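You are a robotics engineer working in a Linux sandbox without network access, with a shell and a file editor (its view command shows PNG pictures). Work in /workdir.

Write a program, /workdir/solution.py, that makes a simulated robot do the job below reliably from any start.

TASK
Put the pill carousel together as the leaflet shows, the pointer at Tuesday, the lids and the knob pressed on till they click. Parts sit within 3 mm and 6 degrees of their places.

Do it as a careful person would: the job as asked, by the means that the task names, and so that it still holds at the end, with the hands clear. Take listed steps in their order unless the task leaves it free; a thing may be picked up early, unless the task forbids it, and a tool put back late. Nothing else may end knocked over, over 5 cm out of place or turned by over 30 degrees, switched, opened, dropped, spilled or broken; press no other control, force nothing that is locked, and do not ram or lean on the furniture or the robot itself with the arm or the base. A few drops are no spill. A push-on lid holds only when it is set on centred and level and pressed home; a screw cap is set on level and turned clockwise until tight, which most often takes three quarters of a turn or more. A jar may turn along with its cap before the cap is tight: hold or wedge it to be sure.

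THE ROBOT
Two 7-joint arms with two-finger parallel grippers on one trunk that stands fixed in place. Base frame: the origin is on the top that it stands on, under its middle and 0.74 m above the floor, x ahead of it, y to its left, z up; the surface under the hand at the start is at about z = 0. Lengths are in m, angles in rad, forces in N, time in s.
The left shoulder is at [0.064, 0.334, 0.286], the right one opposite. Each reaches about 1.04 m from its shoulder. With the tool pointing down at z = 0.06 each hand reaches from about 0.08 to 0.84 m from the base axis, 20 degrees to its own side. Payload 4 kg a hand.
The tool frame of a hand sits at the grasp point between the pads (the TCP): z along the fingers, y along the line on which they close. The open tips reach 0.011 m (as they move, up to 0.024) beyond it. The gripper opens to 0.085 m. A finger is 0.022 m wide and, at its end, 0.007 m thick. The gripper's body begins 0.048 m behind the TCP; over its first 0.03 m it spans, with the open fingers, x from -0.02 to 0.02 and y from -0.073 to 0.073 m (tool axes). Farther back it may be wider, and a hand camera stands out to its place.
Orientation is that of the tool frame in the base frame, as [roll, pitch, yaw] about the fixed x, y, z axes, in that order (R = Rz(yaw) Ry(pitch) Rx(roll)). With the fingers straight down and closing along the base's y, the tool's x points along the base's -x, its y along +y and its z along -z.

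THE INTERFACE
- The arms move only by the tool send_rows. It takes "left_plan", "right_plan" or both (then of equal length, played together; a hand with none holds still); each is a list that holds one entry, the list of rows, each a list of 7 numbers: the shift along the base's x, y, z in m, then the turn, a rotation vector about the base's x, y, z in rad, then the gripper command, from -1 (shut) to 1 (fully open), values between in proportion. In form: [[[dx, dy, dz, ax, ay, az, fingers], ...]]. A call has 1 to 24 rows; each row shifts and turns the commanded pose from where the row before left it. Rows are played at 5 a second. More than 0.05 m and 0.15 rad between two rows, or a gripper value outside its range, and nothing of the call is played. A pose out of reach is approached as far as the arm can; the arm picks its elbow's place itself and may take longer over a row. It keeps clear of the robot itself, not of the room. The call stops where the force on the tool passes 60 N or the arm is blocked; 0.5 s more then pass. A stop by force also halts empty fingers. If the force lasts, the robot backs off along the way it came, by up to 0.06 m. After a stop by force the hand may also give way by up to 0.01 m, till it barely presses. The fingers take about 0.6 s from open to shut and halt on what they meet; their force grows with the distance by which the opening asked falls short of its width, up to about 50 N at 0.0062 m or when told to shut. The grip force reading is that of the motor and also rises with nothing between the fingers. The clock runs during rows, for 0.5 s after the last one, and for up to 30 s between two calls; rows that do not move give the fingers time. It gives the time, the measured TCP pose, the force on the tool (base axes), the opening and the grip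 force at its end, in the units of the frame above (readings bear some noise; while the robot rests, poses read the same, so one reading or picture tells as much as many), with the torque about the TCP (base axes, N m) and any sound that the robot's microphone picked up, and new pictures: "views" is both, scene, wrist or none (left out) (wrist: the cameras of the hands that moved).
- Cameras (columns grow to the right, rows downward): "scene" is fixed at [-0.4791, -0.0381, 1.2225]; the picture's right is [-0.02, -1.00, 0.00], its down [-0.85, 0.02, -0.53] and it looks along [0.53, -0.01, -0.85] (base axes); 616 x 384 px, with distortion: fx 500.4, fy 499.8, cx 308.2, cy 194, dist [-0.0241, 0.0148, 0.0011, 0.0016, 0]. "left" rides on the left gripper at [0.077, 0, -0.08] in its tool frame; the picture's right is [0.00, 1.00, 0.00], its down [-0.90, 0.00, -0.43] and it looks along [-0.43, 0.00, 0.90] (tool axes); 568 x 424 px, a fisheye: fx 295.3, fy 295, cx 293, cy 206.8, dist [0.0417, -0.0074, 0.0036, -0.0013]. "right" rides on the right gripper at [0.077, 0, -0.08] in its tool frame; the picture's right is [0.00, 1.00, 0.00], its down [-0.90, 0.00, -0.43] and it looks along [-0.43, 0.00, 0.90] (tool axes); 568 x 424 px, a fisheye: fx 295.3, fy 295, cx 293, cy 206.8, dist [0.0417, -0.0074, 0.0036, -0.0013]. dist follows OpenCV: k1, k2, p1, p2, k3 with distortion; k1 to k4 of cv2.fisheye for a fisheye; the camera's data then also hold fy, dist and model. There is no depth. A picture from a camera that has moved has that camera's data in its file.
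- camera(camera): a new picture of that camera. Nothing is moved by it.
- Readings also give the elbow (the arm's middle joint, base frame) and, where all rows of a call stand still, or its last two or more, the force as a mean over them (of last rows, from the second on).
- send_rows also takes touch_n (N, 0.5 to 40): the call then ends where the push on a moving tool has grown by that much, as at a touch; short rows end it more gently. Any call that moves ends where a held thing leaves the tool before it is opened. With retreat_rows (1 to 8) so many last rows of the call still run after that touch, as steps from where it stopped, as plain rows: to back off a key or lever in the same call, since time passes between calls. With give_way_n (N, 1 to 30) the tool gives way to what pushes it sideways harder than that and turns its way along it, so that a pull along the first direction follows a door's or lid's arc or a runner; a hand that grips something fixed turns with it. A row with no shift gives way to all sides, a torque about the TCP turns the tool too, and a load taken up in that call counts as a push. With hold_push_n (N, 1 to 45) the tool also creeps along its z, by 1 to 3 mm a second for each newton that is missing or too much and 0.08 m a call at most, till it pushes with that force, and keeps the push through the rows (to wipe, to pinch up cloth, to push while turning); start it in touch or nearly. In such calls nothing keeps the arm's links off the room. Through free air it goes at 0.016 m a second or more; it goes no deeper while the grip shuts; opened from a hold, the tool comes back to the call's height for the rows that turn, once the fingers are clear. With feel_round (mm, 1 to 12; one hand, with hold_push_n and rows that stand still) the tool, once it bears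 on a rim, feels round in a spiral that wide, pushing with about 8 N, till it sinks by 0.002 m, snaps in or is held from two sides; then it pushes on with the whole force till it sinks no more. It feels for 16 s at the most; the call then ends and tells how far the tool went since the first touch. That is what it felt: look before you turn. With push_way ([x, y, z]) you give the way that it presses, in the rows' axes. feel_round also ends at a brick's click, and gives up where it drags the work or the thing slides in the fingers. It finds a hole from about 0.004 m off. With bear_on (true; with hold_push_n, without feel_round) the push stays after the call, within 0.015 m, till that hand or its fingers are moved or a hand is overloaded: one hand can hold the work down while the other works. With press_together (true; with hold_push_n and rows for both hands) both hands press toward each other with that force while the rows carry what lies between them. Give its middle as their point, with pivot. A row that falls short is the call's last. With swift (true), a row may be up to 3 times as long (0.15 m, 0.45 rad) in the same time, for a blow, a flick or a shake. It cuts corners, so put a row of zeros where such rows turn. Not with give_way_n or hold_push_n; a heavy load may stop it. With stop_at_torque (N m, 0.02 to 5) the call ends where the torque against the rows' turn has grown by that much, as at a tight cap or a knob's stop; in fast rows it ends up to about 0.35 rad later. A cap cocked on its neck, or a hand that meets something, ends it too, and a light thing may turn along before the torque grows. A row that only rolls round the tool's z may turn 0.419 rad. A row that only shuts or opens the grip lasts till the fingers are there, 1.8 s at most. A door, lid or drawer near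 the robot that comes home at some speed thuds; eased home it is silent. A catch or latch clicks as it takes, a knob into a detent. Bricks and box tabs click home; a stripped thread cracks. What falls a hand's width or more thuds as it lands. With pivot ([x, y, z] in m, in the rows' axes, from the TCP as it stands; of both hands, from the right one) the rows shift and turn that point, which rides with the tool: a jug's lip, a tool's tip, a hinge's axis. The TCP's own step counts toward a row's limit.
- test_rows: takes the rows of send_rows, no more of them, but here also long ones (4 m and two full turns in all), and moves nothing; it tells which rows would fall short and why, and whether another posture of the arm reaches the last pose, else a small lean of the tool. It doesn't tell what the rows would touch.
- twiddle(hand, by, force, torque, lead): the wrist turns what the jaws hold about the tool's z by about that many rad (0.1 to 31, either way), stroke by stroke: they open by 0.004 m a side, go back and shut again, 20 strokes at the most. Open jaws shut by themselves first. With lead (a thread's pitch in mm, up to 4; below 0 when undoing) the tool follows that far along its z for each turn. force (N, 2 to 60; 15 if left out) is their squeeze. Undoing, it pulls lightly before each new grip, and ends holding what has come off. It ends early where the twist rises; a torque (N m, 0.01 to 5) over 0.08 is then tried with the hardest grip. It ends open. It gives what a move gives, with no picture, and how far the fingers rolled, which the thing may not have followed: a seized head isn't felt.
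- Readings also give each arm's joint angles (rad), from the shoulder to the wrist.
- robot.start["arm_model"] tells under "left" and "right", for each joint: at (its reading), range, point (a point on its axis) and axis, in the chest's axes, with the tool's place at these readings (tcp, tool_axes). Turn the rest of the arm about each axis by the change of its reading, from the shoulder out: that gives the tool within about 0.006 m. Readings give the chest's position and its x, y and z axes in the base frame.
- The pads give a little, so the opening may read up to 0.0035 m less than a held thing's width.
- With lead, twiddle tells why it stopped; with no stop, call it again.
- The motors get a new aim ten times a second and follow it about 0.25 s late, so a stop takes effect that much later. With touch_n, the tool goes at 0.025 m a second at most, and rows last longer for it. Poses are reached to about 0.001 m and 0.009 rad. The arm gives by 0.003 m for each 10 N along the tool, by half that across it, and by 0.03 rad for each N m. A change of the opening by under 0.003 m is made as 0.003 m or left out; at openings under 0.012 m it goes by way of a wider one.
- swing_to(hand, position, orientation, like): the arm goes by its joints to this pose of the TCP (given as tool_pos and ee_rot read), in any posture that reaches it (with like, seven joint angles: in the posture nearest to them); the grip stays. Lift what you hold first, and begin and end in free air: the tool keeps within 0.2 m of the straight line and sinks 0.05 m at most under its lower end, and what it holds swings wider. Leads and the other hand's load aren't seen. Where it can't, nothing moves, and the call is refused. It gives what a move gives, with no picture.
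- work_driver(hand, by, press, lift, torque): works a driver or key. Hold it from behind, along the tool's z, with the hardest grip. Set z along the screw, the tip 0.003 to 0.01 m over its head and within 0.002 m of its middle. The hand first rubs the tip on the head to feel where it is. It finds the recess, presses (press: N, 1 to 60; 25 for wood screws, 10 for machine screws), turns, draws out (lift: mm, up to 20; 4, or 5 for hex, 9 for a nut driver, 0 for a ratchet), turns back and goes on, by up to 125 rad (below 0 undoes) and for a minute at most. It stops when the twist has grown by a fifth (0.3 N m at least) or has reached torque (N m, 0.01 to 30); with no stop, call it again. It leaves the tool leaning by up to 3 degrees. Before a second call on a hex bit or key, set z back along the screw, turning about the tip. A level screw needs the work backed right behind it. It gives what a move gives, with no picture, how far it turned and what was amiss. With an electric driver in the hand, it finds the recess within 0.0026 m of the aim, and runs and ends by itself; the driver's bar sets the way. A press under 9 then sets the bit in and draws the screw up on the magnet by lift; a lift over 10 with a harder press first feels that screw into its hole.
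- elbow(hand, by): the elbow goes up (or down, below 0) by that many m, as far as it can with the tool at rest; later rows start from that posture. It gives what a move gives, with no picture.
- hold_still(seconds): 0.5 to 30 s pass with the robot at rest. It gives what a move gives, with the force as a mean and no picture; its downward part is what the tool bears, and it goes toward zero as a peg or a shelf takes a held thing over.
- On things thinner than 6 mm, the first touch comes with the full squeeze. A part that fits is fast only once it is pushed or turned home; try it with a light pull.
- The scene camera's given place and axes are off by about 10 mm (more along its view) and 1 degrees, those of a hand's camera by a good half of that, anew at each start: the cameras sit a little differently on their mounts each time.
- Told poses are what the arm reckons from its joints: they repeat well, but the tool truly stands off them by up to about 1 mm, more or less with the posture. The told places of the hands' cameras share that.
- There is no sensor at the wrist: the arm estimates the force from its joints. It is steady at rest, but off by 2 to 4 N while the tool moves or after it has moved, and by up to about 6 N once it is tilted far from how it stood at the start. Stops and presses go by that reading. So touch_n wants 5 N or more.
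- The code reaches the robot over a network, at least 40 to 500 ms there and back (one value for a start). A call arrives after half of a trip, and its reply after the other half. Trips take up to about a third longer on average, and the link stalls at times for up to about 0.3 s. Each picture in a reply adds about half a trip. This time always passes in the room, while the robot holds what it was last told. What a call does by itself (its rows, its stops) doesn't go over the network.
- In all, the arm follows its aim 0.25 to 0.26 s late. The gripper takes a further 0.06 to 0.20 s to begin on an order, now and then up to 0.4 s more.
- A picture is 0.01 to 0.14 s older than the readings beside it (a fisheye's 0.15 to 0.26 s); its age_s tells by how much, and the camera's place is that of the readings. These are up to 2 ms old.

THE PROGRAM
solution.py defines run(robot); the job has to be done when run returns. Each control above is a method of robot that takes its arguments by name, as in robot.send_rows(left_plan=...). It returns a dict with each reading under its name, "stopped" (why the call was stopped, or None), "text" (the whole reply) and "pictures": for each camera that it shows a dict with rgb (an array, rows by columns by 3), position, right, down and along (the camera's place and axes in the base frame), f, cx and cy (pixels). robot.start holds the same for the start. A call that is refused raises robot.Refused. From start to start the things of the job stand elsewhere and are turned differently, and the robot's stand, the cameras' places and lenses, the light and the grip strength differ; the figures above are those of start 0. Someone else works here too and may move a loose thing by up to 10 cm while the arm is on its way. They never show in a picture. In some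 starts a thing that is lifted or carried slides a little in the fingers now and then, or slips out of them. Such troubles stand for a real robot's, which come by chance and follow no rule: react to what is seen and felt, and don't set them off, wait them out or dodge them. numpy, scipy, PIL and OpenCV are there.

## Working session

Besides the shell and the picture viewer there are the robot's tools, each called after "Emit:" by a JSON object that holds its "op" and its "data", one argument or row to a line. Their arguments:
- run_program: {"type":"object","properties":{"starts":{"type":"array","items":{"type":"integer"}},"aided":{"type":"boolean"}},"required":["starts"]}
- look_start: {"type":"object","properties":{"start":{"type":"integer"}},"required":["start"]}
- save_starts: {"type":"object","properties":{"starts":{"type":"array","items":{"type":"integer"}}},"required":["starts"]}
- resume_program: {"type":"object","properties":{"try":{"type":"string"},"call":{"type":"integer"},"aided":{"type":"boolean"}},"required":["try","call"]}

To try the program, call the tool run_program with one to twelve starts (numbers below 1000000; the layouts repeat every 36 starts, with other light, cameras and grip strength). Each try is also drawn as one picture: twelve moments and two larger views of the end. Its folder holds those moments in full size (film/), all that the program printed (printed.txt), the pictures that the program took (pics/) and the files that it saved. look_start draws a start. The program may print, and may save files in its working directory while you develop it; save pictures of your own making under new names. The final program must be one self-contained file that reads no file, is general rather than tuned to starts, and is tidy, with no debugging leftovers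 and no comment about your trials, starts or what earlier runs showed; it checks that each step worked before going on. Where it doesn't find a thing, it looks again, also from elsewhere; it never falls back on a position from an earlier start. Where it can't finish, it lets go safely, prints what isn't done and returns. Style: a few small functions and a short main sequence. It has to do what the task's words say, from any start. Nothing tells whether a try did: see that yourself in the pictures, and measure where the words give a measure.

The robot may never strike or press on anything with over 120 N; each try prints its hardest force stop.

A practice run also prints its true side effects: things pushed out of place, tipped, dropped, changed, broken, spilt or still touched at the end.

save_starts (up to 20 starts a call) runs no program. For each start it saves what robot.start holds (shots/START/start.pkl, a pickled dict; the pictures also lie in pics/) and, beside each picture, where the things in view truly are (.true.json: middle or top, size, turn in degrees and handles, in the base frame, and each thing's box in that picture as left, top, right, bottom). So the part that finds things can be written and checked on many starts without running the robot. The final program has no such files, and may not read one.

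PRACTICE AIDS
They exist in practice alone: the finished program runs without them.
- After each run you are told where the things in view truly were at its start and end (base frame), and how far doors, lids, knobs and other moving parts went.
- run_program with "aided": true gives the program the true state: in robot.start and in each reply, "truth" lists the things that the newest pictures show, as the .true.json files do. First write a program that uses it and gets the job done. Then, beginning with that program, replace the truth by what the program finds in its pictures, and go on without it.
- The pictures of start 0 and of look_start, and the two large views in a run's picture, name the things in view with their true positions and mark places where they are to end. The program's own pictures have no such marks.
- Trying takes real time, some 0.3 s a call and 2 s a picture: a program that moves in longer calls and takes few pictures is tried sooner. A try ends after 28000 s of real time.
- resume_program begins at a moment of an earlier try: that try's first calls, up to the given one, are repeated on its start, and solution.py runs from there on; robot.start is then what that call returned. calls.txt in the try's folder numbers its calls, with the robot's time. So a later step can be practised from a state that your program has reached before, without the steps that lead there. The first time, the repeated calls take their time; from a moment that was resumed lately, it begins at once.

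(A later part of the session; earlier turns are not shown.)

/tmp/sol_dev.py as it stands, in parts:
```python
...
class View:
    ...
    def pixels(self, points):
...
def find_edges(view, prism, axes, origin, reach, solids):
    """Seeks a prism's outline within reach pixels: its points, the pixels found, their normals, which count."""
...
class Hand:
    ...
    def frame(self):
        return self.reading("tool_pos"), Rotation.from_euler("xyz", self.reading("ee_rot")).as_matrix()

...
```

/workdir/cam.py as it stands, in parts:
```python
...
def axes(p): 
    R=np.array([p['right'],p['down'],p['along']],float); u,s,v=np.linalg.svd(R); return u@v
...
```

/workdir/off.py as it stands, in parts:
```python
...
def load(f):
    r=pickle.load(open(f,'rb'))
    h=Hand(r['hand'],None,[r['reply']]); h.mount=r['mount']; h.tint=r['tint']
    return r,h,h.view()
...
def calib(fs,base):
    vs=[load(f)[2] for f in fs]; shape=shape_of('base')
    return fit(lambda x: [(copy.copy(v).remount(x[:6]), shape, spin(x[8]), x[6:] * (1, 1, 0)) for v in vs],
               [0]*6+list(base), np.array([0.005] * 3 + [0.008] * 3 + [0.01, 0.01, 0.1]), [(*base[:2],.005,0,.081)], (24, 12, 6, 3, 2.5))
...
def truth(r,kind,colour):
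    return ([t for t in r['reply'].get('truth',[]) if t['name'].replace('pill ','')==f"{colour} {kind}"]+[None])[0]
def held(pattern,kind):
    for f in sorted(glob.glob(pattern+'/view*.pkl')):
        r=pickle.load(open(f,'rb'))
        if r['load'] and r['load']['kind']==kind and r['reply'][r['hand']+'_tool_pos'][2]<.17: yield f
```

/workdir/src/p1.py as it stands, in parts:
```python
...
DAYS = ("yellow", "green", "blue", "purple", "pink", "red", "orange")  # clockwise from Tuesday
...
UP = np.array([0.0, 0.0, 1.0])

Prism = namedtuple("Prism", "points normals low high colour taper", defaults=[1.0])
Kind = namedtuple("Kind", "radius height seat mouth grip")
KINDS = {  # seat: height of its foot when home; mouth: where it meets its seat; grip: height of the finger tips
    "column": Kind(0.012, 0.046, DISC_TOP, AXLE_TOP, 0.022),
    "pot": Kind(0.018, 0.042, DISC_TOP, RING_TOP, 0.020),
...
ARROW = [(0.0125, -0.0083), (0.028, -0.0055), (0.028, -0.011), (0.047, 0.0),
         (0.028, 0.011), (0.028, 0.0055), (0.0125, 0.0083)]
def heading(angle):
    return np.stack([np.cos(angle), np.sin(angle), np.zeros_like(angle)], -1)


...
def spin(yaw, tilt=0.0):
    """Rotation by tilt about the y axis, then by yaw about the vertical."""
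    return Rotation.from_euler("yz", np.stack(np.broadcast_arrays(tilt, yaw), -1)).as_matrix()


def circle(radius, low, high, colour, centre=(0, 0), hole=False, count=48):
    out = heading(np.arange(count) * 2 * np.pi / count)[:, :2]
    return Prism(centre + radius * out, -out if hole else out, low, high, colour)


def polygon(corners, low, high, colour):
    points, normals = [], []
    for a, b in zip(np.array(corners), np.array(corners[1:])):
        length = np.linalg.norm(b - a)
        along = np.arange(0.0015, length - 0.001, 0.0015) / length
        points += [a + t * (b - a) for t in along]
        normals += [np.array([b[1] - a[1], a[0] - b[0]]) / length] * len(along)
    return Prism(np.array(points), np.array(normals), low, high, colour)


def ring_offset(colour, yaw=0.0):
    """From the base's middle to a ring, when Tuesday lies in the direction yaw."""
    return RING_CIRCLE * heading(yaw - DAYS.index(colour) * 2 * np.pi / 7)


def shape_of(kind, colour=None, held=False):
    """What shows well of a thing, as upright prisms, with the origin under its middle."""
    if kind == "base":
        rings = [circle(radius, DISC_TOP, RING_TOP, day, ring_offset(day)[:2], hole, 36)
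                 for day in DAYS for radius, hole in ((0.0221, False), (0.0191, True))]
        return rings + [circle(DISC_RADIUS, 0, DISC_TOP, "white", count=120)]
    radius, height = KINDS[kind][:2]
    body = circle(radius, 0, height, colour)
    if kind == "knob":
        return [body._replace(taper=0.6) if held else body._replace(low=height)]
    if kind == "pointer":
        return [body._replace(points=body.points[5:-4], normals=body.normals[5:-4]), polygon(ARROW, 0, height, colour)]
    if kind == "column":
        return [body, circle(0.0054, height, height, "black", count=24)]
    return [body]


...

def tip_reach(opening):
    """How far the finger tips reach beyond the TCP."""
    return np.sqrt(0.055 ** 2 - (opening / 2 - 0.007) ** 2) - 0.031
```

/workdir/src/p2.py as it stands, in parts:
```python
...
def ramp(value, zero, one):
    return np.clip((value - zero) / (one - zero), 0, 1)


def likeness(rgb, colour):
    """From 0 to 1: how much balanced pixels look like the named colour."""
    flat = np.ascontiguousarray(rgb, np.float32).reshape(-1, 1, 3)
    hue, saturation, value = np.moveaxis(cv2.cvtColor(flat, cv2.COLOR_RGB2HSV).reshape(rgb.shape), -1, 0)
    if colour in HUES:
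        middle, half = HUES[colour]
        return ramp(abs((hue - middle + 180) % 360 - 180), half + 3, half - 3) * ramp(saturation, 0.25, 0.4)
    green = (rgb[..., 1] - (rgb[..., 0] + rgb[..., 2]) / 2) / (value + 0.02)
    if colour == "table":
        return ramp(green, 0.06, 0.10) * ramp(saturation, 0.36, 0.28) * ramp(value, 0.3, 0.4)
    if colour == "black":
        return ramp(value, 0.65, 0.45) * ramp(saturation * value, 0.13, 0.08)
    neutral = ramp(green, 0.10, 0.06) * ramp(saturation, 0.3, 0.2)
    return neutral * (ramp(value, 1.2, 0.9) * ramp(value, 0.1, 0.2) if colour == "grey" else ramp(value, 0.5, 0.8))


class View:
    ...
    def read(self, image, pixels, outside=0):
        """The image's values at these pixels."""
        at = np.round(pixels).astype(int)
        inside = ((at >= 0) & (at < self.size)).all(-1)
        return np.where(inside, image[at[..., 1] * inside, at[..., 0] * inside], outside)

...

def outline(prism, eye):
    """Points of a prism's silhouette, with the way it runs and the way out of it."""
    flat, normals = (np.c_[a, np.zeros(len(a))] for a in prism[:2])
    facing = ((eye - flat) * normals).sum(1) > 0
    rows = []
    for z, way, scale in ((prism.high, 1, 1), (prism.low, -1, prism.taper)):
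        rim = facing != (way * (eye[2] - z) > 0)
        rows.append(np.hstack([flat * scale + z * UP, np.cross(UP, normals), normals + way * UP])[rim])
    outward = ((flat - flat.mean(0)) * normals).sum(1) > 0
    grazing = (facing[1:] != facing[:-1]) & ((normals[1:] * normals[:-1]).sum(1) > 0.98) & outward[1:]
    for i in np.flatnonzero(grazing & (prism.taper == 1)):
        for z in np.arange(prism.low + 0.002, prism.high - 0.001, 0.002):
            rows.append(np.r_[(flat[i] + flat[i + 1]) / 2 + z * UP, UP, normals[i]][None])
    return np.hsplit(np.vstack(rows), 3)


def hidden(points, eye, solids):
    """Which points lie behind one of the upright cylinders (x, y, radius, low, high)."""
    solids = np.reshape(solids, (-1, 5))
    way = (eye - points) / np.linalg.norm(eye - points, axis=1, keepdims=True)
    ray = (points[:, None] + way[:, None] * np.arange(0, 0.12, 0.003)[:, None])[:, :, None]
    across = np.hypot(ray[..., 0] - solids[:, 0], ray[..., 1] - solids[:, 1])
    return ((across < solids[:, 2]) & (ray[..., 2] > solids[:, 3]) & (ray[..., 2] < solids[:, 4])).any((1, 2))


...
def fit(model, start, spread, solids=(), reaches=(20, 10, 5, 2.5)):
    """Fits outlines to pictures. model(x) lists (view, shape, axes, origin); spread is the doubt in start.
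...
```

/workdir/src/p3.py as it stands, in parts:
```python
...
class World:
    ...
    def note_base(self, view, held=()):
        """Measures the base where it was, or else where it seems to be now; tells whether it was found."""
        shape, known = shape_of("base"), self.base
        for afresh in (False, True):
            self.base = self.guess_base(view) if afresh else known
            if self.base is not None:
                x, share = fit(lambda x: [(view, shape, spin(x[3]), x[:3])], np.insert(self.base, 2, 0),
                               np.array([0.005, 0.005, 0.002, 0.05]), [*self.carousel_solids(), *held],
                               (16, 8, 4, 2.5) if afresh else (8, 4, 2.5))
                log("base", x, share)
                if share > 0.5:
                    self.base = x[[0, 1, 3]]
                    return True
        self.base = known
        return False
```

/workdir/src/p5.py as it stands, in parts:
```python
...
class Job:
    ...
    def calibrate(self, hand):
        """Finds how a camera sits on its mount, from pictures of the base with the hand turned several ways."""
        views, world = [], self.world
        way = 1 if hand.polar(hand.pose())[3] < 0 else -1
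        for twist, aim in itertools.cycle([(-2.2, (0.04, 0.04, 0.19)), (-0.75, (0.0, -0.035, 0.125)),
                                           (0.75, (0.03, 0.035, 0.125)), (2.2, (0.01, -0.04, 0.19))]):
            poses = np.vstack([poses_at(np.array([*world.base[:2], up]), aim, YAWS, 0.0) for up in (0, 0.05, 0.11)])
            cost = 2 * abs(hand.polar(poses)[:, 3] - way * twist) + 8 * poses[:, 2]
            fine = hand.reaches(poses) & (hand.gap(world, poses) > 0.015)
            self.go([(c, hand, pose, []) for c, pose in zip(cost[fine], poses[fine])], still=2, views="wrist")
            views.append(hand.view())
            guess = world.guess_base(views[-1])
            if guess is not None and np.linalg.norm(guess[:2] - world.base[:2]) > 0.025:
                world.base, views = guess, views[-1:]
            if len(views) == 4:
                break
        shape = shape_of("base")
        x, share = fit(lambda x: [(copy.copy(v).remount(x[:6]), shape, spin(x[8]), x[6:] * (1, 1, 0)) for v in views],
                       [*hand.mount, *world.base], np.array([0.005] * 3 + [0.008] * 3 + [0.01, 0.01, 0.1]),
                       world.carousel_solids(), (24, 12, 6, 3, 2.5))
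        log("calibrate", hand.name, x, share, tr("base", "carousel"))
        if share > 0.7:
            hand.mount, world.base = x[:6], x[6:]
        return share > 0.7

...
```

```bash
cd /workdir && python3 - <<'EOF'
import pickle,glob,numpy as np
np.set_printoptions(precision=2,suppress=True)
for s in ('left','right'):
    E=[];J=[]
    for f in sorted(glob.glob('/workdir/runs/00[79]_*/view*.pkl')):
        r=pickle.load(open(f,'rb'))['reply']; E.append(r[s+'_elbow']); J.append(r[s+'_joint angles'])
    print(s,np.min(E,0),np.max(E,0),np.min(J,0),np.max(J,0))
EOF
python3 - <<'EOF'
s=open('/workdir/src/p1.py').read()
s=s.replace('Prism = namedtuple("Prism", "points normals low high colour taper", defaults=[1.0])','Prism = namedtuple("Prism", "points normals low high colour edges")')
s=s.replace('''def circle(radius, low, high, colour, centre=(0, 0), hole=False, count=48):
    out = heading(np.arange(count) * 2 * np.pi / count)[:, :2]
    return Prism(centre + radius * out, -out if hole else out, low, high, colour)''','''def circle(radius, low, high, colour, edges="top side foot", centre=(0, 0), count=48):
    """An upright cylinder, or with a negative radius a hole, and the edges of it that are looked for."""
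    out = heading((np.arange(count) + 0.5) * 2 * np.pi / count)[:, :2]
    return Prism(centre + radius * out, out, low, high, colour, edges)''')
s=s.replace('np.array(normals), low, high, colour)','np.array(normals), low, high, colour, "top foot")')
a=s.index('def shape_of('); b=s.index('def tip_reach')
s=s[:a]+'''def shape_of(kind, colour, held=False):
    """What shows well of a part, as upright prisms with the origin under its middle."""
    radius, height = KINDS[kind][:2]
    body = circle(radius, 0, height, colour)
    if kind == "pot":
        return [body._replace(edges="top side"), circle(-0.0165, 0, height, "bright", "top")]
    if kind == "column":
        return [body, circle(-0.0054, height, height, "bright", "top foot", count=24)]
    if kind == "pointer":
        return [body._replace(points=body.points[4:-4], normals=body.normals[4:-4]), polygon(ARROW, 0, height, colour)]
    if kind == "knob" and held:
        return [body._replace(edges="top"), circle(0.0095, 0, 0.01, colour, "foot")]
    return [body._replace(low=height) if kind == "knob" else body]


def base_shape(fitted=()):
    """The disc with its rings, and the lids that are on."""
    shape = [circle(DISC_RADIUS, 0, DISC_TOP, "white", "top foot", count=120)]
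    for day in DAYS:
        centre, filled, lid = ring_offset(day)[:2], ("pot", day) in fitted, KINDS["lid"]
        shape.append(circle(0.0221, DISC_TOP, RING_TOP, day, "foot" if filled else "top foot", centre, 36))
        if not filled:
            shape.append(circle(-0.0191, DISC_TOP, RING_TOP, day, "top foot", centre, 36))
        if ("lid", day) in fitted:
            shape.append(circle(lid.radius, lid.seat, lid.seat + lid.height, day, "top", centre, 36))
    return shape


def corners_of(shape):
    return np.vstack([np.c_[p.points, np.full(len(p.points), z)] for p in shape for z in (p.low, p.high)])


'''+s[b:]
open('/workdir/src/p1.py','w').write(s)

s=open('/workdir/src/p2.py').read()
a=s.index('def outline('); b=s.index('def hidden(')
s=s[:a]+'''def outline(prism, eye):
    """Points of a prism's silhouette, with the way it runs and the way out of it."""
    flat, normals = (np.c_[a, np.zeros(len(a))] for a in prism[:2])
    facing = ((eye - flat) * normals).sum(1) > 0
    rows = []
    for edge, z, way in (("top", prism.high, 1), ("foot", prism.low, -1)):
        rim = (facing != (way * (eye[2] - z) > 0)) & (edge in prism.edges)
        rows.append(np.hstack([flat + z * UP, np.cross(UP, normals), normals + way * UP])[rim])
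    for i in np.flatnonzero((facing[1:] != facing[:-1]) & ("side" in prism.edges)):
        for z in np.arange(prism.low + 0.002, prism.high - 0.001, 0.002):
            rows.append(np.r_[(flat[i] + flat[i + 1]) / 2 + z * UP, UP, normals[i]][None])
    return np.hsplit(np.vstack(rows), 3)


'''+s[b:]
s=s.replace('''    green = (rgb[..., 1] -''','''    if colour == "bright":
        return ramp(value / (value.max(-1, keepdims=True) + 0.01), 0.45, 0.8)
    green = (rgb[..., 1] -''')
open('/workdir/src/p2.py','w').write(s)
s=open('/workdir/src/p3.py').read()
s=s.replace('shape, known = shape_of("base"), self.base','shape, known = base_shape(self.fitted), self.base')
open('/workdir/src/p3.py','w').write(s)
s=open('/workdir/src/p5.py').read()
s=s.replace('shape = shape_of("base")','shape = base_shape()')
open('/workdir/src/p5.py','w').write(s)
EOF
sed -i "s/shape=shape_of('base')/shape=base_shape()/" off.py
cat > t12.py <<'EOF'
exec(open('off.py').read())
import sys
np.set_printoptions(precision=2)
for kind in sys.argv[2:]:
  done=set(); E=[]
  for f in held(sys.argv[1],kind):
    r,h,v=load(f); L=r['load']; tcp,axes=h.frame(); t=truth(r,kind,L['colour'])
    if (f[:17],L['colour']) in done or (t and t['tilt']>1): continue
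    done.add((f[:17],L['colour']))
    shape=shape_of(kind,L['colour'],True)
    model=lambda x:[(v,shape,axes@L['axes']@spin(x[3]),tcp+axes@x[:3])]
    out=[]
    for sz in (1e-6,.002):
      for off in (0,):
        x,s=fit(model,[*L['foot'],0],np.array([.002,.001,sz,.1 if kind=='pointer' else 1e-6]),reaches=(12,6,3,2.5))
        out+=[1000*(x[:3]-L['foot']),round(s,2)]
    tf=np.zeros(3)
    if t:
        c=np.r_[t['centre'][:2],t['foot_top_z'][0]]
        if kind=='pointer': c=c-.016*heading(np.radians(t['yaw']-90))
        tf=1000*((c-tcp)@axes-L['foot'])
    print(f[5:],L['colour'],*out,'true',tf); E.append(np.r_[out[0]-tf,out[2]-tf])
  print(kind,np.mean(E,0),np.std(E,0))
EOF
python3 t12.py 'runs/009*' pot knob column pointer; python3 t12.py 'runs/009*' lid | tail -1
```

```text
left [-0.2  -0.04  0.47] [0.31 0.64 0.71] [-2.93 -0.87 -2.23  0.68 -0.85  0.47 -2.82] [2.52 1.12 1.91 2.39 0.94 1.72 2.72]
right [-0.1  -0.45  0.48] [ 0.42 -0.01  0.71] [-1.63 -0.42 -1.2   0.86 -0.55  0.15 -2.51] [1.9  1.09 0.93 2.41 0.82 1.48 2.51]
009_start5/view052r.pkl green [-1.15  0.99  0.  ] 0.67 [-3.85  0.71  2.8 ] 0.8 true [ 0.1  -0.12  0.4 ]
009_start5/view073r.pkl yellow [-1.64 -0.04  0.  ] 0.56 [-4.59  0.52  3.44] 0.95 true [-0.23  0.34  0.5 ]
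009_start5/view093l.pkl orange [-1.25  1.94  0.  ] 0.9 [-3.32  1.63  2.33] 0.93 true [-1.05 -0.25  0.21]
009_start5/view109r.pkl red [-1.3   0.37  0.  ] 0.43 [-3.8   0.48  3.03] 0.95 true [-0.03  0.46  0.3 ]
009_start5/view122r.pkl pink [0.47 0.27 0.  ] 0.53 [-1.17  0.39  2.39] 0.92 true [ 2.28 -0.02  0.94]
009_start5/view158r.pkl purple [-0.9   0.23  0.  ] 0.58 [-3.23  0.22  2.07] 0.79 true [-0.01  0.52 -0.39]
009_start5/view171r.pkl blue [-1.27 -0.32  0.  ] 0.74 [-3.01 -0.16  2.08] 0.88 true [ 0.07  0.35 -0.2 ]
009_start7/view051r.pkl green [-1.04  0.91  0.  ] 0.58 [-2.89  1.03  1.61] 0.82 true [-0.6   0.47  0.1 ]
009_start7/view070l.pkl yellow [-1.63 -0.01  0.  ] 0.59 [-4.66  0.07  3.55] 0.98 true [-0.6  -0.23  0.29]
009_start7/view085l.pkl orange [-0.64 -0.13  0.  ] 0.78 [-2.82 -0.29  2.04] 0.92 true [-0.17  0.32  0.1 ]
009_start7/view098l.pkl red [-2.23 -1.21  0.  ] 0.76 [-4.34 -0.7   2.07] 0.86 true [-1.72 -0.06  0.6 ]
009_start7/view115l.pkl pink [-2.09 -0.01  0.  ] 0.65 [-4.41 -0.11  2.2 ] 0.74 true [-2.06 -0.06 -0.2 ]
009_start7/view131l.pkl purple [-1.93 -0.2   0.  ] 0.61 [-3.27 -0.29  1.22] 0.73 true [-1.6   0.59  0.09]
009_start7/view144l.pkl blue [-1.74 -0.22  0.  ] 0.83 [-3.93 -0.    1.81] 0.79 true [-1.39 -0.06  0.5 ]
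pot [-0.81  0.02 -0.23 -3.02  0.09  2.1 ] [0.53 0.81 0.34 0.78 0.69 0.63]
009_start5/view389l.pkl white [ 1.39  0.45 -0.  ] 0.59 [ 2.57  0.8  -1.46] 0.81 true [0. 0. 0.]
009_start7/view620l.pkl white [ 0.37 -0.27 -0.  ] 0.61 [ 0.99 -0.1  -0.65] 0.63 true [0. 0. 0.]
knob [ 0.88  0.09 -0.    1.78  0.35 -1.06] [0.51 0.36 0.   0.79 0.45 0.4 ]
009_start5/view037r.pkl grey [-0.26  0.37 -0.  ] 0.89 [-0.24  0.37 -0.03] 0.89 true [ 0.94 -0.11  0.1 ]
009_start7/view037r.pkl grey [-0.45  0.75 -0.  ] 0.83 [-0.07  0.73 -0.5 ] 0.83 true [-0.64  0.15 -0.09]
column [-0.5   0.54 -0.01 -0.3   0.53 -0.27] [0.7  0.06 0.09 0.88 0.05 0.15]
009_start5/view371r.pkl black [ 0.72 -0.99 -0.  ] 0.6 [ 1.69 -0.61 -1.64] 0.69 true [0.75 0.15 0.3 ]
009_start7/view463r.pkl black [ 1.65  0.16 -0.  ] 0.69 [ 2.72  0.75 -1.69] 0.7 true [1.67 0.59 0.2 ]
pointer [-0.03 -0.79 -0.25  0.99 -0.3  -1.91] [0.   0.36 0.05 0.06 0.46 0.03]
lid [-0.3  -0.08  0.05  0.02 -0.09 -0.38] [0.73 0.72 0.33 0.8  0.73 0.27]
```

```bash
cd /workdir && cat > t13.py <<'EOF'
exec(open('off.py').read())
np.set_printoptions(precision=3)
def run(kind,mk,p0,sp,pat='runs/00[89]*'):
  D=[];done=set()
  for f in held(pat,kind):
    r,h,v=load(f); L=r['load']; tcp,axes=h.frame(); t=truth(r,kind,L['colour'])
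    if '008' in f: continue
    if (f[:17],L['colour']) in done and kind=='pot' or (t and t['tilt']>1) or sum(d[3]==f[:17] for d in D)>7: continue
    done.add((f[:17],L['colour']))
    foot=L['foot'].copy()
    if t:
        c=np.r_[t['centre'][:2],t['foot_top_z'][0]]
        if kind=='pointer': c=c-.016*heading(np.radians(t['yaw']-90))
        foot[0]=((c-tcp)@axes)[0]; foot[2]=(foot[2]+((c-tcp)@axes)[2])/2
    if kind=='pot' or not any(d[3]==f[:17] for d in D): D.append((v,L,(tcp,axes,foot),f[:17]))
  p=np.array(p0,float); X=np.zeros((len(D),3)); n=len(p)
  for reach in (6,3,2.5):
    def pose(i,x): v,L,(tcp,axes,foot),_=D[i]; return axes@L['axes']@spin(x[2]*.03*(kind=='pointer')),tcp+axes@(foot+np.r_[x[:2],0]/1000)
    M=[[find_edges(D[i][0],pr,*pose(i,X[i]),reach,()) for pr in mk(p/1000,D[i][1]['colour'])] for i in range(len(D))]
    S0=mk(p/1000,'red')
    def res(q):
        S=mk(q[:n]/1000,'red'); out=[]
        for i in range(len(D)):
            A,o=pose(i,q[n+3*i:n+3*i+3])
            for pr0,pr,(local,at,nm,good) in zip(S0,S,M[i]):
                if not good.any(): continue
                j=np.linalg.norm(local[:,None,:2]-pr0.points,axis=2).argmin(1)
                l=local.copy(); l[:,:2]+=pr.points[j]-pr0.points[j]; l[:,2]+=np.where(abs(local[:,2]-pr0.high)<1e-6,pr.high-pr0.high,0)
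                out.append(((D[i][0].pixels(l@A.T+o)-at)*nm).sum(1)[good])
        return np.concatenate(out+[q[n:]*1.5,(q[:n]-p0)/sp])
    o=least_squares(res,np.r_[p,X.ravel()],loss='soft_l1',f_scale=.5); p=o.x[:n]; X=o.x[n:].reshape(-1,3)
  print(kind,p,X.mean(0),X.std(0),np.median(abs(o.fun)))
run('pot',lambda p,c:[circle(p[0],0,p[2],c,'top'),circle(-p[1],0,p[2],'bright','top')],[18,16.5,42],np.array([1,1,.01]))
run('pot',lambda p,c:[circle(p[0],0,p[2],c,'top'),circle(-p[1],0,p[2],'bright','top')],[18,16.5,42],np.array([1,1,1]))
run('knob',lambda p,c:[circle(p[0],0,p[2],'white','top'),circle(p[1],0,.01,'white','foot')],[15.8,9.5,26],np.array([1,1,.01]))
run('lid',lambda p,c:[circle(p[0],0,.012,c,'top'),circle(p[1],0,.012,c,'foot')],[21.3,21.3],np.array([1,1]))
run('pointer',lambda p,c:[(lambda b:b._replace(points=b.points[4:-4],normals=b.normals[4:-4]))(circle(p[0],0,.009,'black')),polygon(ARROW,0,.009,'black')._replace(points=polygon(ARROW,0,.009,'black').points*(1,1+p[2]/.011)+(p[1],0))],[15,0,0],np.array([1,1,1]))
EOF
python3 t13.py
```

```text
pot [17.882 15.689 42.001] [-0.402  0.246  0.   ] [0.38  0.614 0.   ] 0.217913564189322
pot [17.593 15.749 42.61 ] [-0.021  0.232  0.   ] [0.425 0.605 0.   ] 0.2087072836251129
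knob [15.027 10.883 26.   ] [-0.367  0.171 -0.   ] [0.447 0.373 0.   ] 0.435454552460829
lid [21.545 21.411] [-0.272  0.241 -0.   ] [0.37  0.617 0.   ] 0.16021216749688455
pointer [15.015  0.587  1.101] [-0.722  0.464 -0.527] [0.004 0.633 0.17 ] 0.34336678939943865
```

```bash
cd /workdir && wc -l src/* && cat src/p1.py src/p2.py
```

```text
   50 src/dev.py
  114 src/p1.py
  204 src/p2.py
  197 src/p3.py
  188 src/p4.py
  347 src/p5.py
 1100 total
"""Puts the pill carousel together: column, pots, lids, pointer and knob.

The hand cameras find the parts by colour and measure them by fitting their known
outlines. Each part is measured again in the fingers, in one picture with its seat,
and then set in by feel. Lengths are in m, angles in rad, all in the base frame.
"""
import contextlib
import copy
import itertools
import re
from collections import namedtuple

import cv2
import numpy as np
from scipy.optimize import least_squares
from scipy.spatial.transform import Rotation

# ------------------------------------------------------------------ the kit

DAYS = ("yellow", "green", "blue", "purple", "pink", "red", "orange")  # clockwise from Tuesday
LEAFLET_ORDER = ("green", "yellow", "orange", "red", "pink", "purple", "blue")
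HUES = {"red": (1, 10), "orange": (20, 10), "yellow": (47, 16), "green": (118, 28),
        "blue": (220, 22), "purple": (273, 26), "pink": (335, 15)}  # middle and half width, degrees
SHADES = {"red": 1.12, "orange": 1.28, "yellow": 1.35, "green": 0.82, "blue": 1.01, "purple": 0.82, "pink": 1.25,
          "grey": 0.68, "black": 0.35, "white": 1.4}  # brightness of a level face against the table's
DISC_RADIUS, DISC_TOP, RING_CIRCLE, RING_TOP, AXLE_TOP = 0.110, 0.016, 0.0664, 0.028, 0.081
LEAFLET_HALF, LEAFLET_BACK, LEAFLET_TOP = 0.213, 0.148, 0.267
WALL_BEHIND_LEAFLET, WALL_BESIDE_LEAFLET = 0.24, 0.72
UP = np.array([0.0, 0.0, 1.0])

Prism = namedtuple("Prism", "points normals low high colour edges")
Kind = namedtuple("Kind", "radius height seat mouth grip")
KINDS = {  # seat: height of its foot when home; mouth: where it meets its seat; grip: height of the finger tips
    "column": Kind(0.012, 0.046, DISC_TOP, AXLE_TOP, 0.022),
    "pot": Kind(0.018, 0.042, DISC_TOP, RING_TOP, 0.020),
    "lid": Kind(0.0213, 0.012, 0.050, 0.058, 0.002),
    "pointer": Kind(0.015, 0.009, 0.062, AXLE_TOP, 0.0018),
    "knob": Kind(0.0158, 0.026, 0.071, AXLE_TOP, 0.008),
}
ARROW = [(0.0125, -0.0083), (0.028, -0.0055), (0.028, -0.011), (0.047, 0.0),
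         (0.028, 0.011), (0.028, 0.0055), (0.0125, 0.0083)]


def heading(angle):
    return np.stack([np.cos(angle), np.sin(angle), np.zeros_like(angle)], -1)


def wrap(angle):
    return (angle + np.pi) % (2 * np.pi) - np.pi


def spin(yaw, tilt=0.0):
    """Rotation by tilt about the y axis, then by yaw about the vertical."""
    return Rotation.from_euler("yz", np.stack(np.broadcast_arrays(tilt, yaw), -1)).as_matrix()


def circle(radius, low, high, colour, edges="top side foot", centre=(0, 0), count=48):
    """An upright cylinder, or with a negative radius a hole, and the edges of it that are looked for."""
    out = heading((np.arange(count) + 0.5) * 2 * np.pi / count)[:, :2]
    return Prism(centre + radius * out, out, low, high, colour, edges)


def polygon(corners, low, high, colour):
    points, normals = [], []
    for a, b in zip(np.array(corners), np.array(corners[1:])):
        length = np.linalg.norm(b - a)
        along = np.arange(0.0015, length - 0.001, 0.0015) / length
        points += [a + t * (b - a) for t in along]
        normals += [np.array([b[1] - a[1], a[0] - b[0]]) / length] * len(along)
    return Prism(np.array(points), np.array(normals), low, high, colour, "top foot")


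def ring_offset(colour, yaw=0.0):
    """From the base's middle to a ring, when Tuesday lies in the direction yaw."""
    return RING_CIRCLE * heading(yaw - DAYS.index(colour) * 2 * np.pi / 7)


def shape_of(kind, colour, held=False):
    """What shows well of a part, as upright prisms with the origin under its middle."""
    radius, height = KINDS[kind][:2]
    body = circle(radius, 0, height, colour)
    if kind == "pot":
        return [body._replace(edges="top side"), circle(-0.0165, 0, height, "bright", "top")]
    if kind == "column":
        return [body, circle(-0.0054, height, height, "bright", "top foot", count=24)]
    if kind == "pointer":
        return [body._replace(points=body.points[4:-4], normals=body.normals[4:-4]), polygon(ARROW, 0, height, colour)]
    if kind == "knob" and held:
        return [body._replace(edges="top"), circle(0.0095, 0, 0.01, colour, "foot")]
    return [body._replace(low=height) if kind == "knob" else body]


def base_shape(fitted=()):
    """The disc with its rings, and the lids that are on."""
    shape = [circle(DISC_RADIUS, 0, DISC_TOP, "white", "top foot", count=120)]
    for day in DAYS:
        centre, filled, lid = ring_offset(day)[:2], ("pot", day) in fitted, KINDS["lid"]
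        shape.append(circle(0.0221, DISC_TOP, RING_TOP, day, "foot" if filled else "top foot", centre, 36))
        if not filled:
            shape.append(circle(-0.0191, DISC_TOP, RING_TOP, day, "top foot", centre, 36))
        if ("lid", day) in fitted:
            shape.append(circle(lid.radius, lid.seat, lid.seat + lid.height, day, "top", centre, 36))
    return shape


def corners_of(shape):
    return np.vstack([np.c_[p.points, np.full(len(p.points), z)] for p in shape for z in (p.low, p.high)])


def tip_reach(opening):
    """How far the finger tips reach beyond the TCP."""
    return np.sqrt(0.055 ** 2 - (opening / 2 - 0.007) ** 2) - 0.031


# ------------------------------------------------------------------ seeing

TABLE_RGB = np.float32([0.88, 1.0, 0.85])


def ramp(value, zero, one):
    return np.clip((value - zero) / (one - zero), 0, 1)


def likeness(rgb, colour):
    """From 0 to 1: how much balanced pixels look like the named colour."""
    flat = np.ascontiguousarray(rgb, np.float32).reshape(-1, 1, 3)
    hue, saturation, value = np.moveaxis(cv2.cvtColor(flat, cv2.COLOR_RGB2HSV).reshape(rgb.shape), -1, 0)
    if colour in HUES:
        middle, half = HUES[colour]
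        return ramp(abs((hue - middle + 180) % 360 - 180), half + 3, half - 3) * ramp(saturation, 0.25, 0.4)
    if colour == "bright":
        return ramp(value / (value.max(-1, keepdims=True) + 0.01), 0.45, 0.8)
    green = (rgb[..., 1] - (rgb[..., 0] + rgb[..., 2]) / 2) / (value + 0.02)
    if colour == "table":
        return ramp(green, 0.06, 0.10) * ramp(saturation, 0.36, 0.28) * ramp(value, 0.3, 0.4)
    if colour == "black":
        return ramp(value, 0.65, 0.45) * ramp(saturation * value, 0.13, 0.08)
    neutral = ramp(green, 0.10, 0.06) * ramp(saturation, 0.3, 0.2)
    return neutral * (ramp(value, 1.2, 0.9) * ramp(value, 0.1, 0.2) if colour == "grey" else ramp(value, 0.5, 0.8))


class View:
    """A picture with its camera. Its colours are balanced on the table's."""

    def __init__(self, picture, tint=None, mount=np.zeros(6)):
        self.picture = picture
        self.remount(mount)
        raw = picture["rgb"].astype(np.float32)
        self.size = np.array(raw.shape[1::-1])
        self.tint, level = self.table_colour(cv2.blur(raw, (5, 5))[2::4, 2::4].reshape(-1, 3) + 0.5, tint)
        self.rgb = raw / np.float32(self.tint * level) * TABLE_RGB
        self.smooth = cv2.GaussianBlur(self.rgb, (0, 0), 1.0)
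        self.gripper = np.zeros(raw.shape[:2], np.uint8)
        self.masks = {}
        _, regions, stats, _ = cv2.connectedComponentsWithStats(cv2.erode(self.mask("table"), None, iterations=3))
        wide = np.r_[False, stats[1:, cv2.CC_STAT_AREA] > 8000]
        self.table = cv2.dilate(np.uint8(wide[regions]), None, iterations=4) & self.mask("table") > 0
        self.masks = {}

    def remount(self, mount):
        """Corrects the camera's told place by a shift and a turn in its own axes."""
        u, _, v = np.linalg.svd([self.picture[k] for k in ("right", "down", "along")])
        self.eye = self.picture["position"] + mount[:3] @ u @ v
        self.axes = Rotation.from_rotvec(mount[3:]).as_matrix() @ u @ v
        return self

    def table_colour(self, samples, tint):
        ratios = samples / samples[:, 1:2]
        if tint is None:
            grid = np.stack(np.meshgrid(*(np.arange(2, n, 4) for n in self.size)), -1).reshape(-1, 2)
            x, y, _ = self.on_plane(grid, 0.0).T
            near = ratios[(x > 0.1) & (x < 0.55) & (abs(y) < 0.5) & (samples[:, 1] > 60)]
            greenness = -near.sum(1)
            tint = np.median(near[greenness > np.median(greenness)], 0)
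        for _ in range(3):
            alike = (abs(ratios / tint - 1).max(1) < 0.04) & (samples[:, 1] > 50)
            if alike.sum() < 200:
                return tint, 120.0
            tint = np.median(ratios[alike], 0)
        return tint, np.median(samples[alike, 1])

    def pixels(self, points):
        p, local = self.picture, (points - self.eye) @ self.axes.T
        off_axis = np.hypot(local[..., 0], local[..., 1]) + 1e-12
        if p["model"] == "fisheye":
            r, terms = np.arctan2(off_axis, local[..., 2]), p["dist"]
        else:
            r, terms = off_axis / np.maximum(local[..., 2], 1e-3), p["dist"][:2]
        r = np.minimum(r, 1.5)
        scale = r * np.polyval([*terms[::-1], 1], r * r) / off_axis
        return local[..., :2] * scale[..., None] * (p["f"], p["fy"]) + (p["cx"], p["cy"])

    def on_plane(self, pixels, height):
        p = self.picture
        lens = np.array([[p["f"], 0, p["cx"]], [0, p["fy"], p["cy"]], [0, 0, 1]])
        undo = cv2.fisheye.undistortPoints if p["model"] == "fisheye" else cv2.undistortPoints
        flat = undo(np.array(pixels, float).reshape(-1, 1, 2), lens, np.array(p["dist"], float))[:, 0]
        rays = np.c_[flat, np.ones(len(flat))] @ self.axes
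        return self.eye + rays * ((height - self.eye[2]) / np.minimum(rays[:, 2], -1e-3))[:, None]

    def mask(self, colour):
        if colour not in self.masks:
            self.masks[colour] = ((likeness(self.smooth, colour) > 0.5) & (self.gripper == 0)).astype(np.uint8)
        return self.masks[colour]

    def read(self, image, pixels, outside=0):
        """The image's values at these pixels."""
        at = np.round(pixels).astype(int)
        inside = ((at >= 0) & (at < self.size)).all(-1)
        return np.where(inside, image[at[..., 1] * inside, at[..., 0] * inside], outside)

    def shows(self, colour, points):
        return self.read(self.mask(colour), self.pixels(points))

    def hide_gripper(self, tcp, axes, opening):
        tip, pad = tip_reach(opening), opening / 2
        boxes = [(0.012, (pad - 0.0005, pad + 0.0085), (tip - 0.04, tip + 0.001)),
                 (0.009, (pad + 0.005, pad + 0.018), (tip - 0.04, tip - 0.006)),
                 (0.02, (pad - 0.002, pad + 0.035), (-0.06, tip - 0.037)), (0.04, (0, 0.075), (-0.08, -0.055))]
        for side in (-1, 1):
            for x, ys, zs in boxes:
                box = np.array([(a, side * b, c) for a in (-x, x) for b in ys for c in zs])
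                hull = cv2.convexHull(np.round(self.pixels(tcp + box @ axes.T)).astype(np.int32))
                cv2.fillConvexPoly(self.gripper, hull, 1)


def outline(prism, eye):
    """Points of a prism's silhouette, with the way it runs and the way out of it."""
    flat, normals = (np.c_[a, np.zeros(len(a))] for a in prism[:2])
    facing = ((eye - flat) * normals).sum(1) > 0
    rows = []
    for edge, z, way in (("top", prism.high, 1), ("foot", prism.low, -1)):
        rim = (facing != (way * (eye[2] - z) > 0)) & (edge in prism.edges)
        rows.append(np.hstack([flat + z * UP, np.cross(UP, normals), normals + way * UP])[rim])
    for i in np.flatnonzero((facing[1:] != facing[:-1]) & ("side" in prism.edges)):
        for z in np.arange(prism.low + 0.002, prism.high - 0.001, 0.002):
            rows.append(np.r_[(flat[i] + flat[i + 1]) / 2 + z * UP, UP, normals[i]][None])
    return np.hsplit(np.vstack(rows), 3)


def hidden(points, eye, solids):
    """Which points lie behind one of the upright cylinders (x, y, radius, low, high)."""
    solids = np.reshape(solids, (-1, 5))
    way = (eye - points) / np.linalg.norm(eye - points, axis=1, keepdims=True)
    ray = (points[:, None] + way[:, None] * np.arange(0, 0.12, 0.003)[:, None])[:, :, None]
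    across = np.hypot(ray[..., 0] - solids[:, 0], ray[..., 1] - solids[:, 1])
    return ((across < solids[:, 2]) & (ray[..., 2] > solids[:, 3]) & (ray[..., 2] < solids[:, 4])).any((1, 2))


def find_edges(view, prism, axes, origin, reach, solids):
    """Seeks a prism's outline within reach pixels: its points, the pixels found, their normals, which count."""
    local, run, out = outline(prism, (view.eye - origin) @ axes)
    points = local @ axes.T + origin
    at = view.pixels(points)
    run, out = (view.pixels(points + 1e-4 * way @ axes.T) - at for way in (run, out))
    normal = run[:, ::-1] * (1, -1) / (np.linalg.norm(run, axis=1, keepdims=True) + 1e-12)
    normal *= np.sign((normal * out).sum(1, keepdims=True))
    seen = ~hidden(points, view.eye, solids)
    for step in (-3, 3):
        seen &= view.read(view.gripper, at + step * normal, 1) == 0
    local, at, normal = local[seen], at[seen], normal[seen]
    if not seen.any():
        return local, at, normal, np.zeros(0, bool)
    steps = np.arange(-reach - 2.5, reach + 2.6, 0.5)
    probe = (at[:, None] + steps[:, None] * normal[:, None]).astype(np.float32)
    profile = cv2.blur(cv2.remap(view.rgb, probe, None, cv2.INTER_LINEAR, borderMode=cv2.BORDER_REPLICATE), (3, 1))
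    like = likeness(profile, prism.colour)
    contrast = np.linalg.norm(profile[:, 7:-3] - profile[:, 3:-7], axis=2)
    spill = 0.95 if prism.colour in HUES else 0.6
    score = np.minimum(contrast, 0.25) * like[:, :-10] * (1 - spill * like[:, 10:])
    best = (score * (1 - 0.4 * (steps[5:-5] / reach) ** 2)).argmax(1)
    weight = contrast ** 3 * (abs(np.arange(contrast.shape[1]) - best[:, None]) <= 3) + 1e-12
    shift = (weight * steps[5:-5]).sum(1) / weight.sum(1)
    return local, at + shift[:, None] * normal, normal, score.max(1) > 0.04


def fit(model, start, spread, solids=(), reaches=(20, 10, 5, 2.5)):
    """Fits outlines to pictures. model(x) lists (view, shape, axes, origin); spread is the doubt in start.

    Returns x and the share of the visible outline that then lies on an edge."""
    x = start = np.array(start, float)
    for reach in reaches:
        marks = [[np.concatenate(column) for column in
                  zip(*(find_edges(view, prism, axes, origin, reach, solids) for prism in shape))]
                 for view, shape, axes, origin in model(x)]
        total = sum(len(mark[0]) for mark in marks)
        if sum(mark[3].sum() for mark in marks) < 12:
            return start, 0.0

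        def misses(offset):
            rows = [((view.pixels(local @ axes.T + origin) - at) * normal).sum(1)[good]
                    for (view, _, axes, origin), (local, at, normal, good) in zip(model(start + offset * spread), marks)]
            return np.concatenate(rows + [0.4 * offset] * 4)

        result = least_squares(misses, (x - start) / spread, loss="cauchy", f_scale=reach / 4, max_nfev=15)
        x = start + result.x * spread
    return x, (abs(result.fun[:-4 * len(x)]) < 1).sum() / total


def find_leaflet(views):
    """Place and turn (x, y, yaw) of the leaflet: paper inside its border, table outside."""
    slope = np.array([LEAFLET_BACK, 0, LEAFLET_TOP])
    slope /= np.linalg.norm(slope)
    border = [((0, y, 0), -slope) for y in np.linspace(-0.19, 0.19, 12)]
    border += [(slope * s + (0, side * LEAFLET_HALF, 0), (0, side, 0))
               for s in np.linspace(0.03, 0.2, 7) for side in (-1, 1)]
    border, out = np.moveaxis(np.array(border, float), 1, 0)
    best = np.array([0.5, 0.0, 0.0])
    for step, counts in ((0.02, (10, 18, 13)), (0.007, (4, 4, 4)), (0.003, (3, 3, 3))):
        grid = np.stack(np.meshgrid(*(np.arange(-n, n + 1) for n in counts)), -1).reshape(-1, 3)
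        poses = best + grid * step * np.array([1, 1, 4])
        turns = spin(poses[:, 2]).transpose(0, 2, 1)
        inner, outer = ((border + way * 1.2 * step * out) @ turns + (poses * (1, 1, 0))[:, None] for way in (-1, 1))
        votes = sum((view.shows("white", inner) & view.shows("table", outer)).sum(1) for view in views)
        best = poses[votes >= 0.97 * votes.max()].mean(0)
    return best
```

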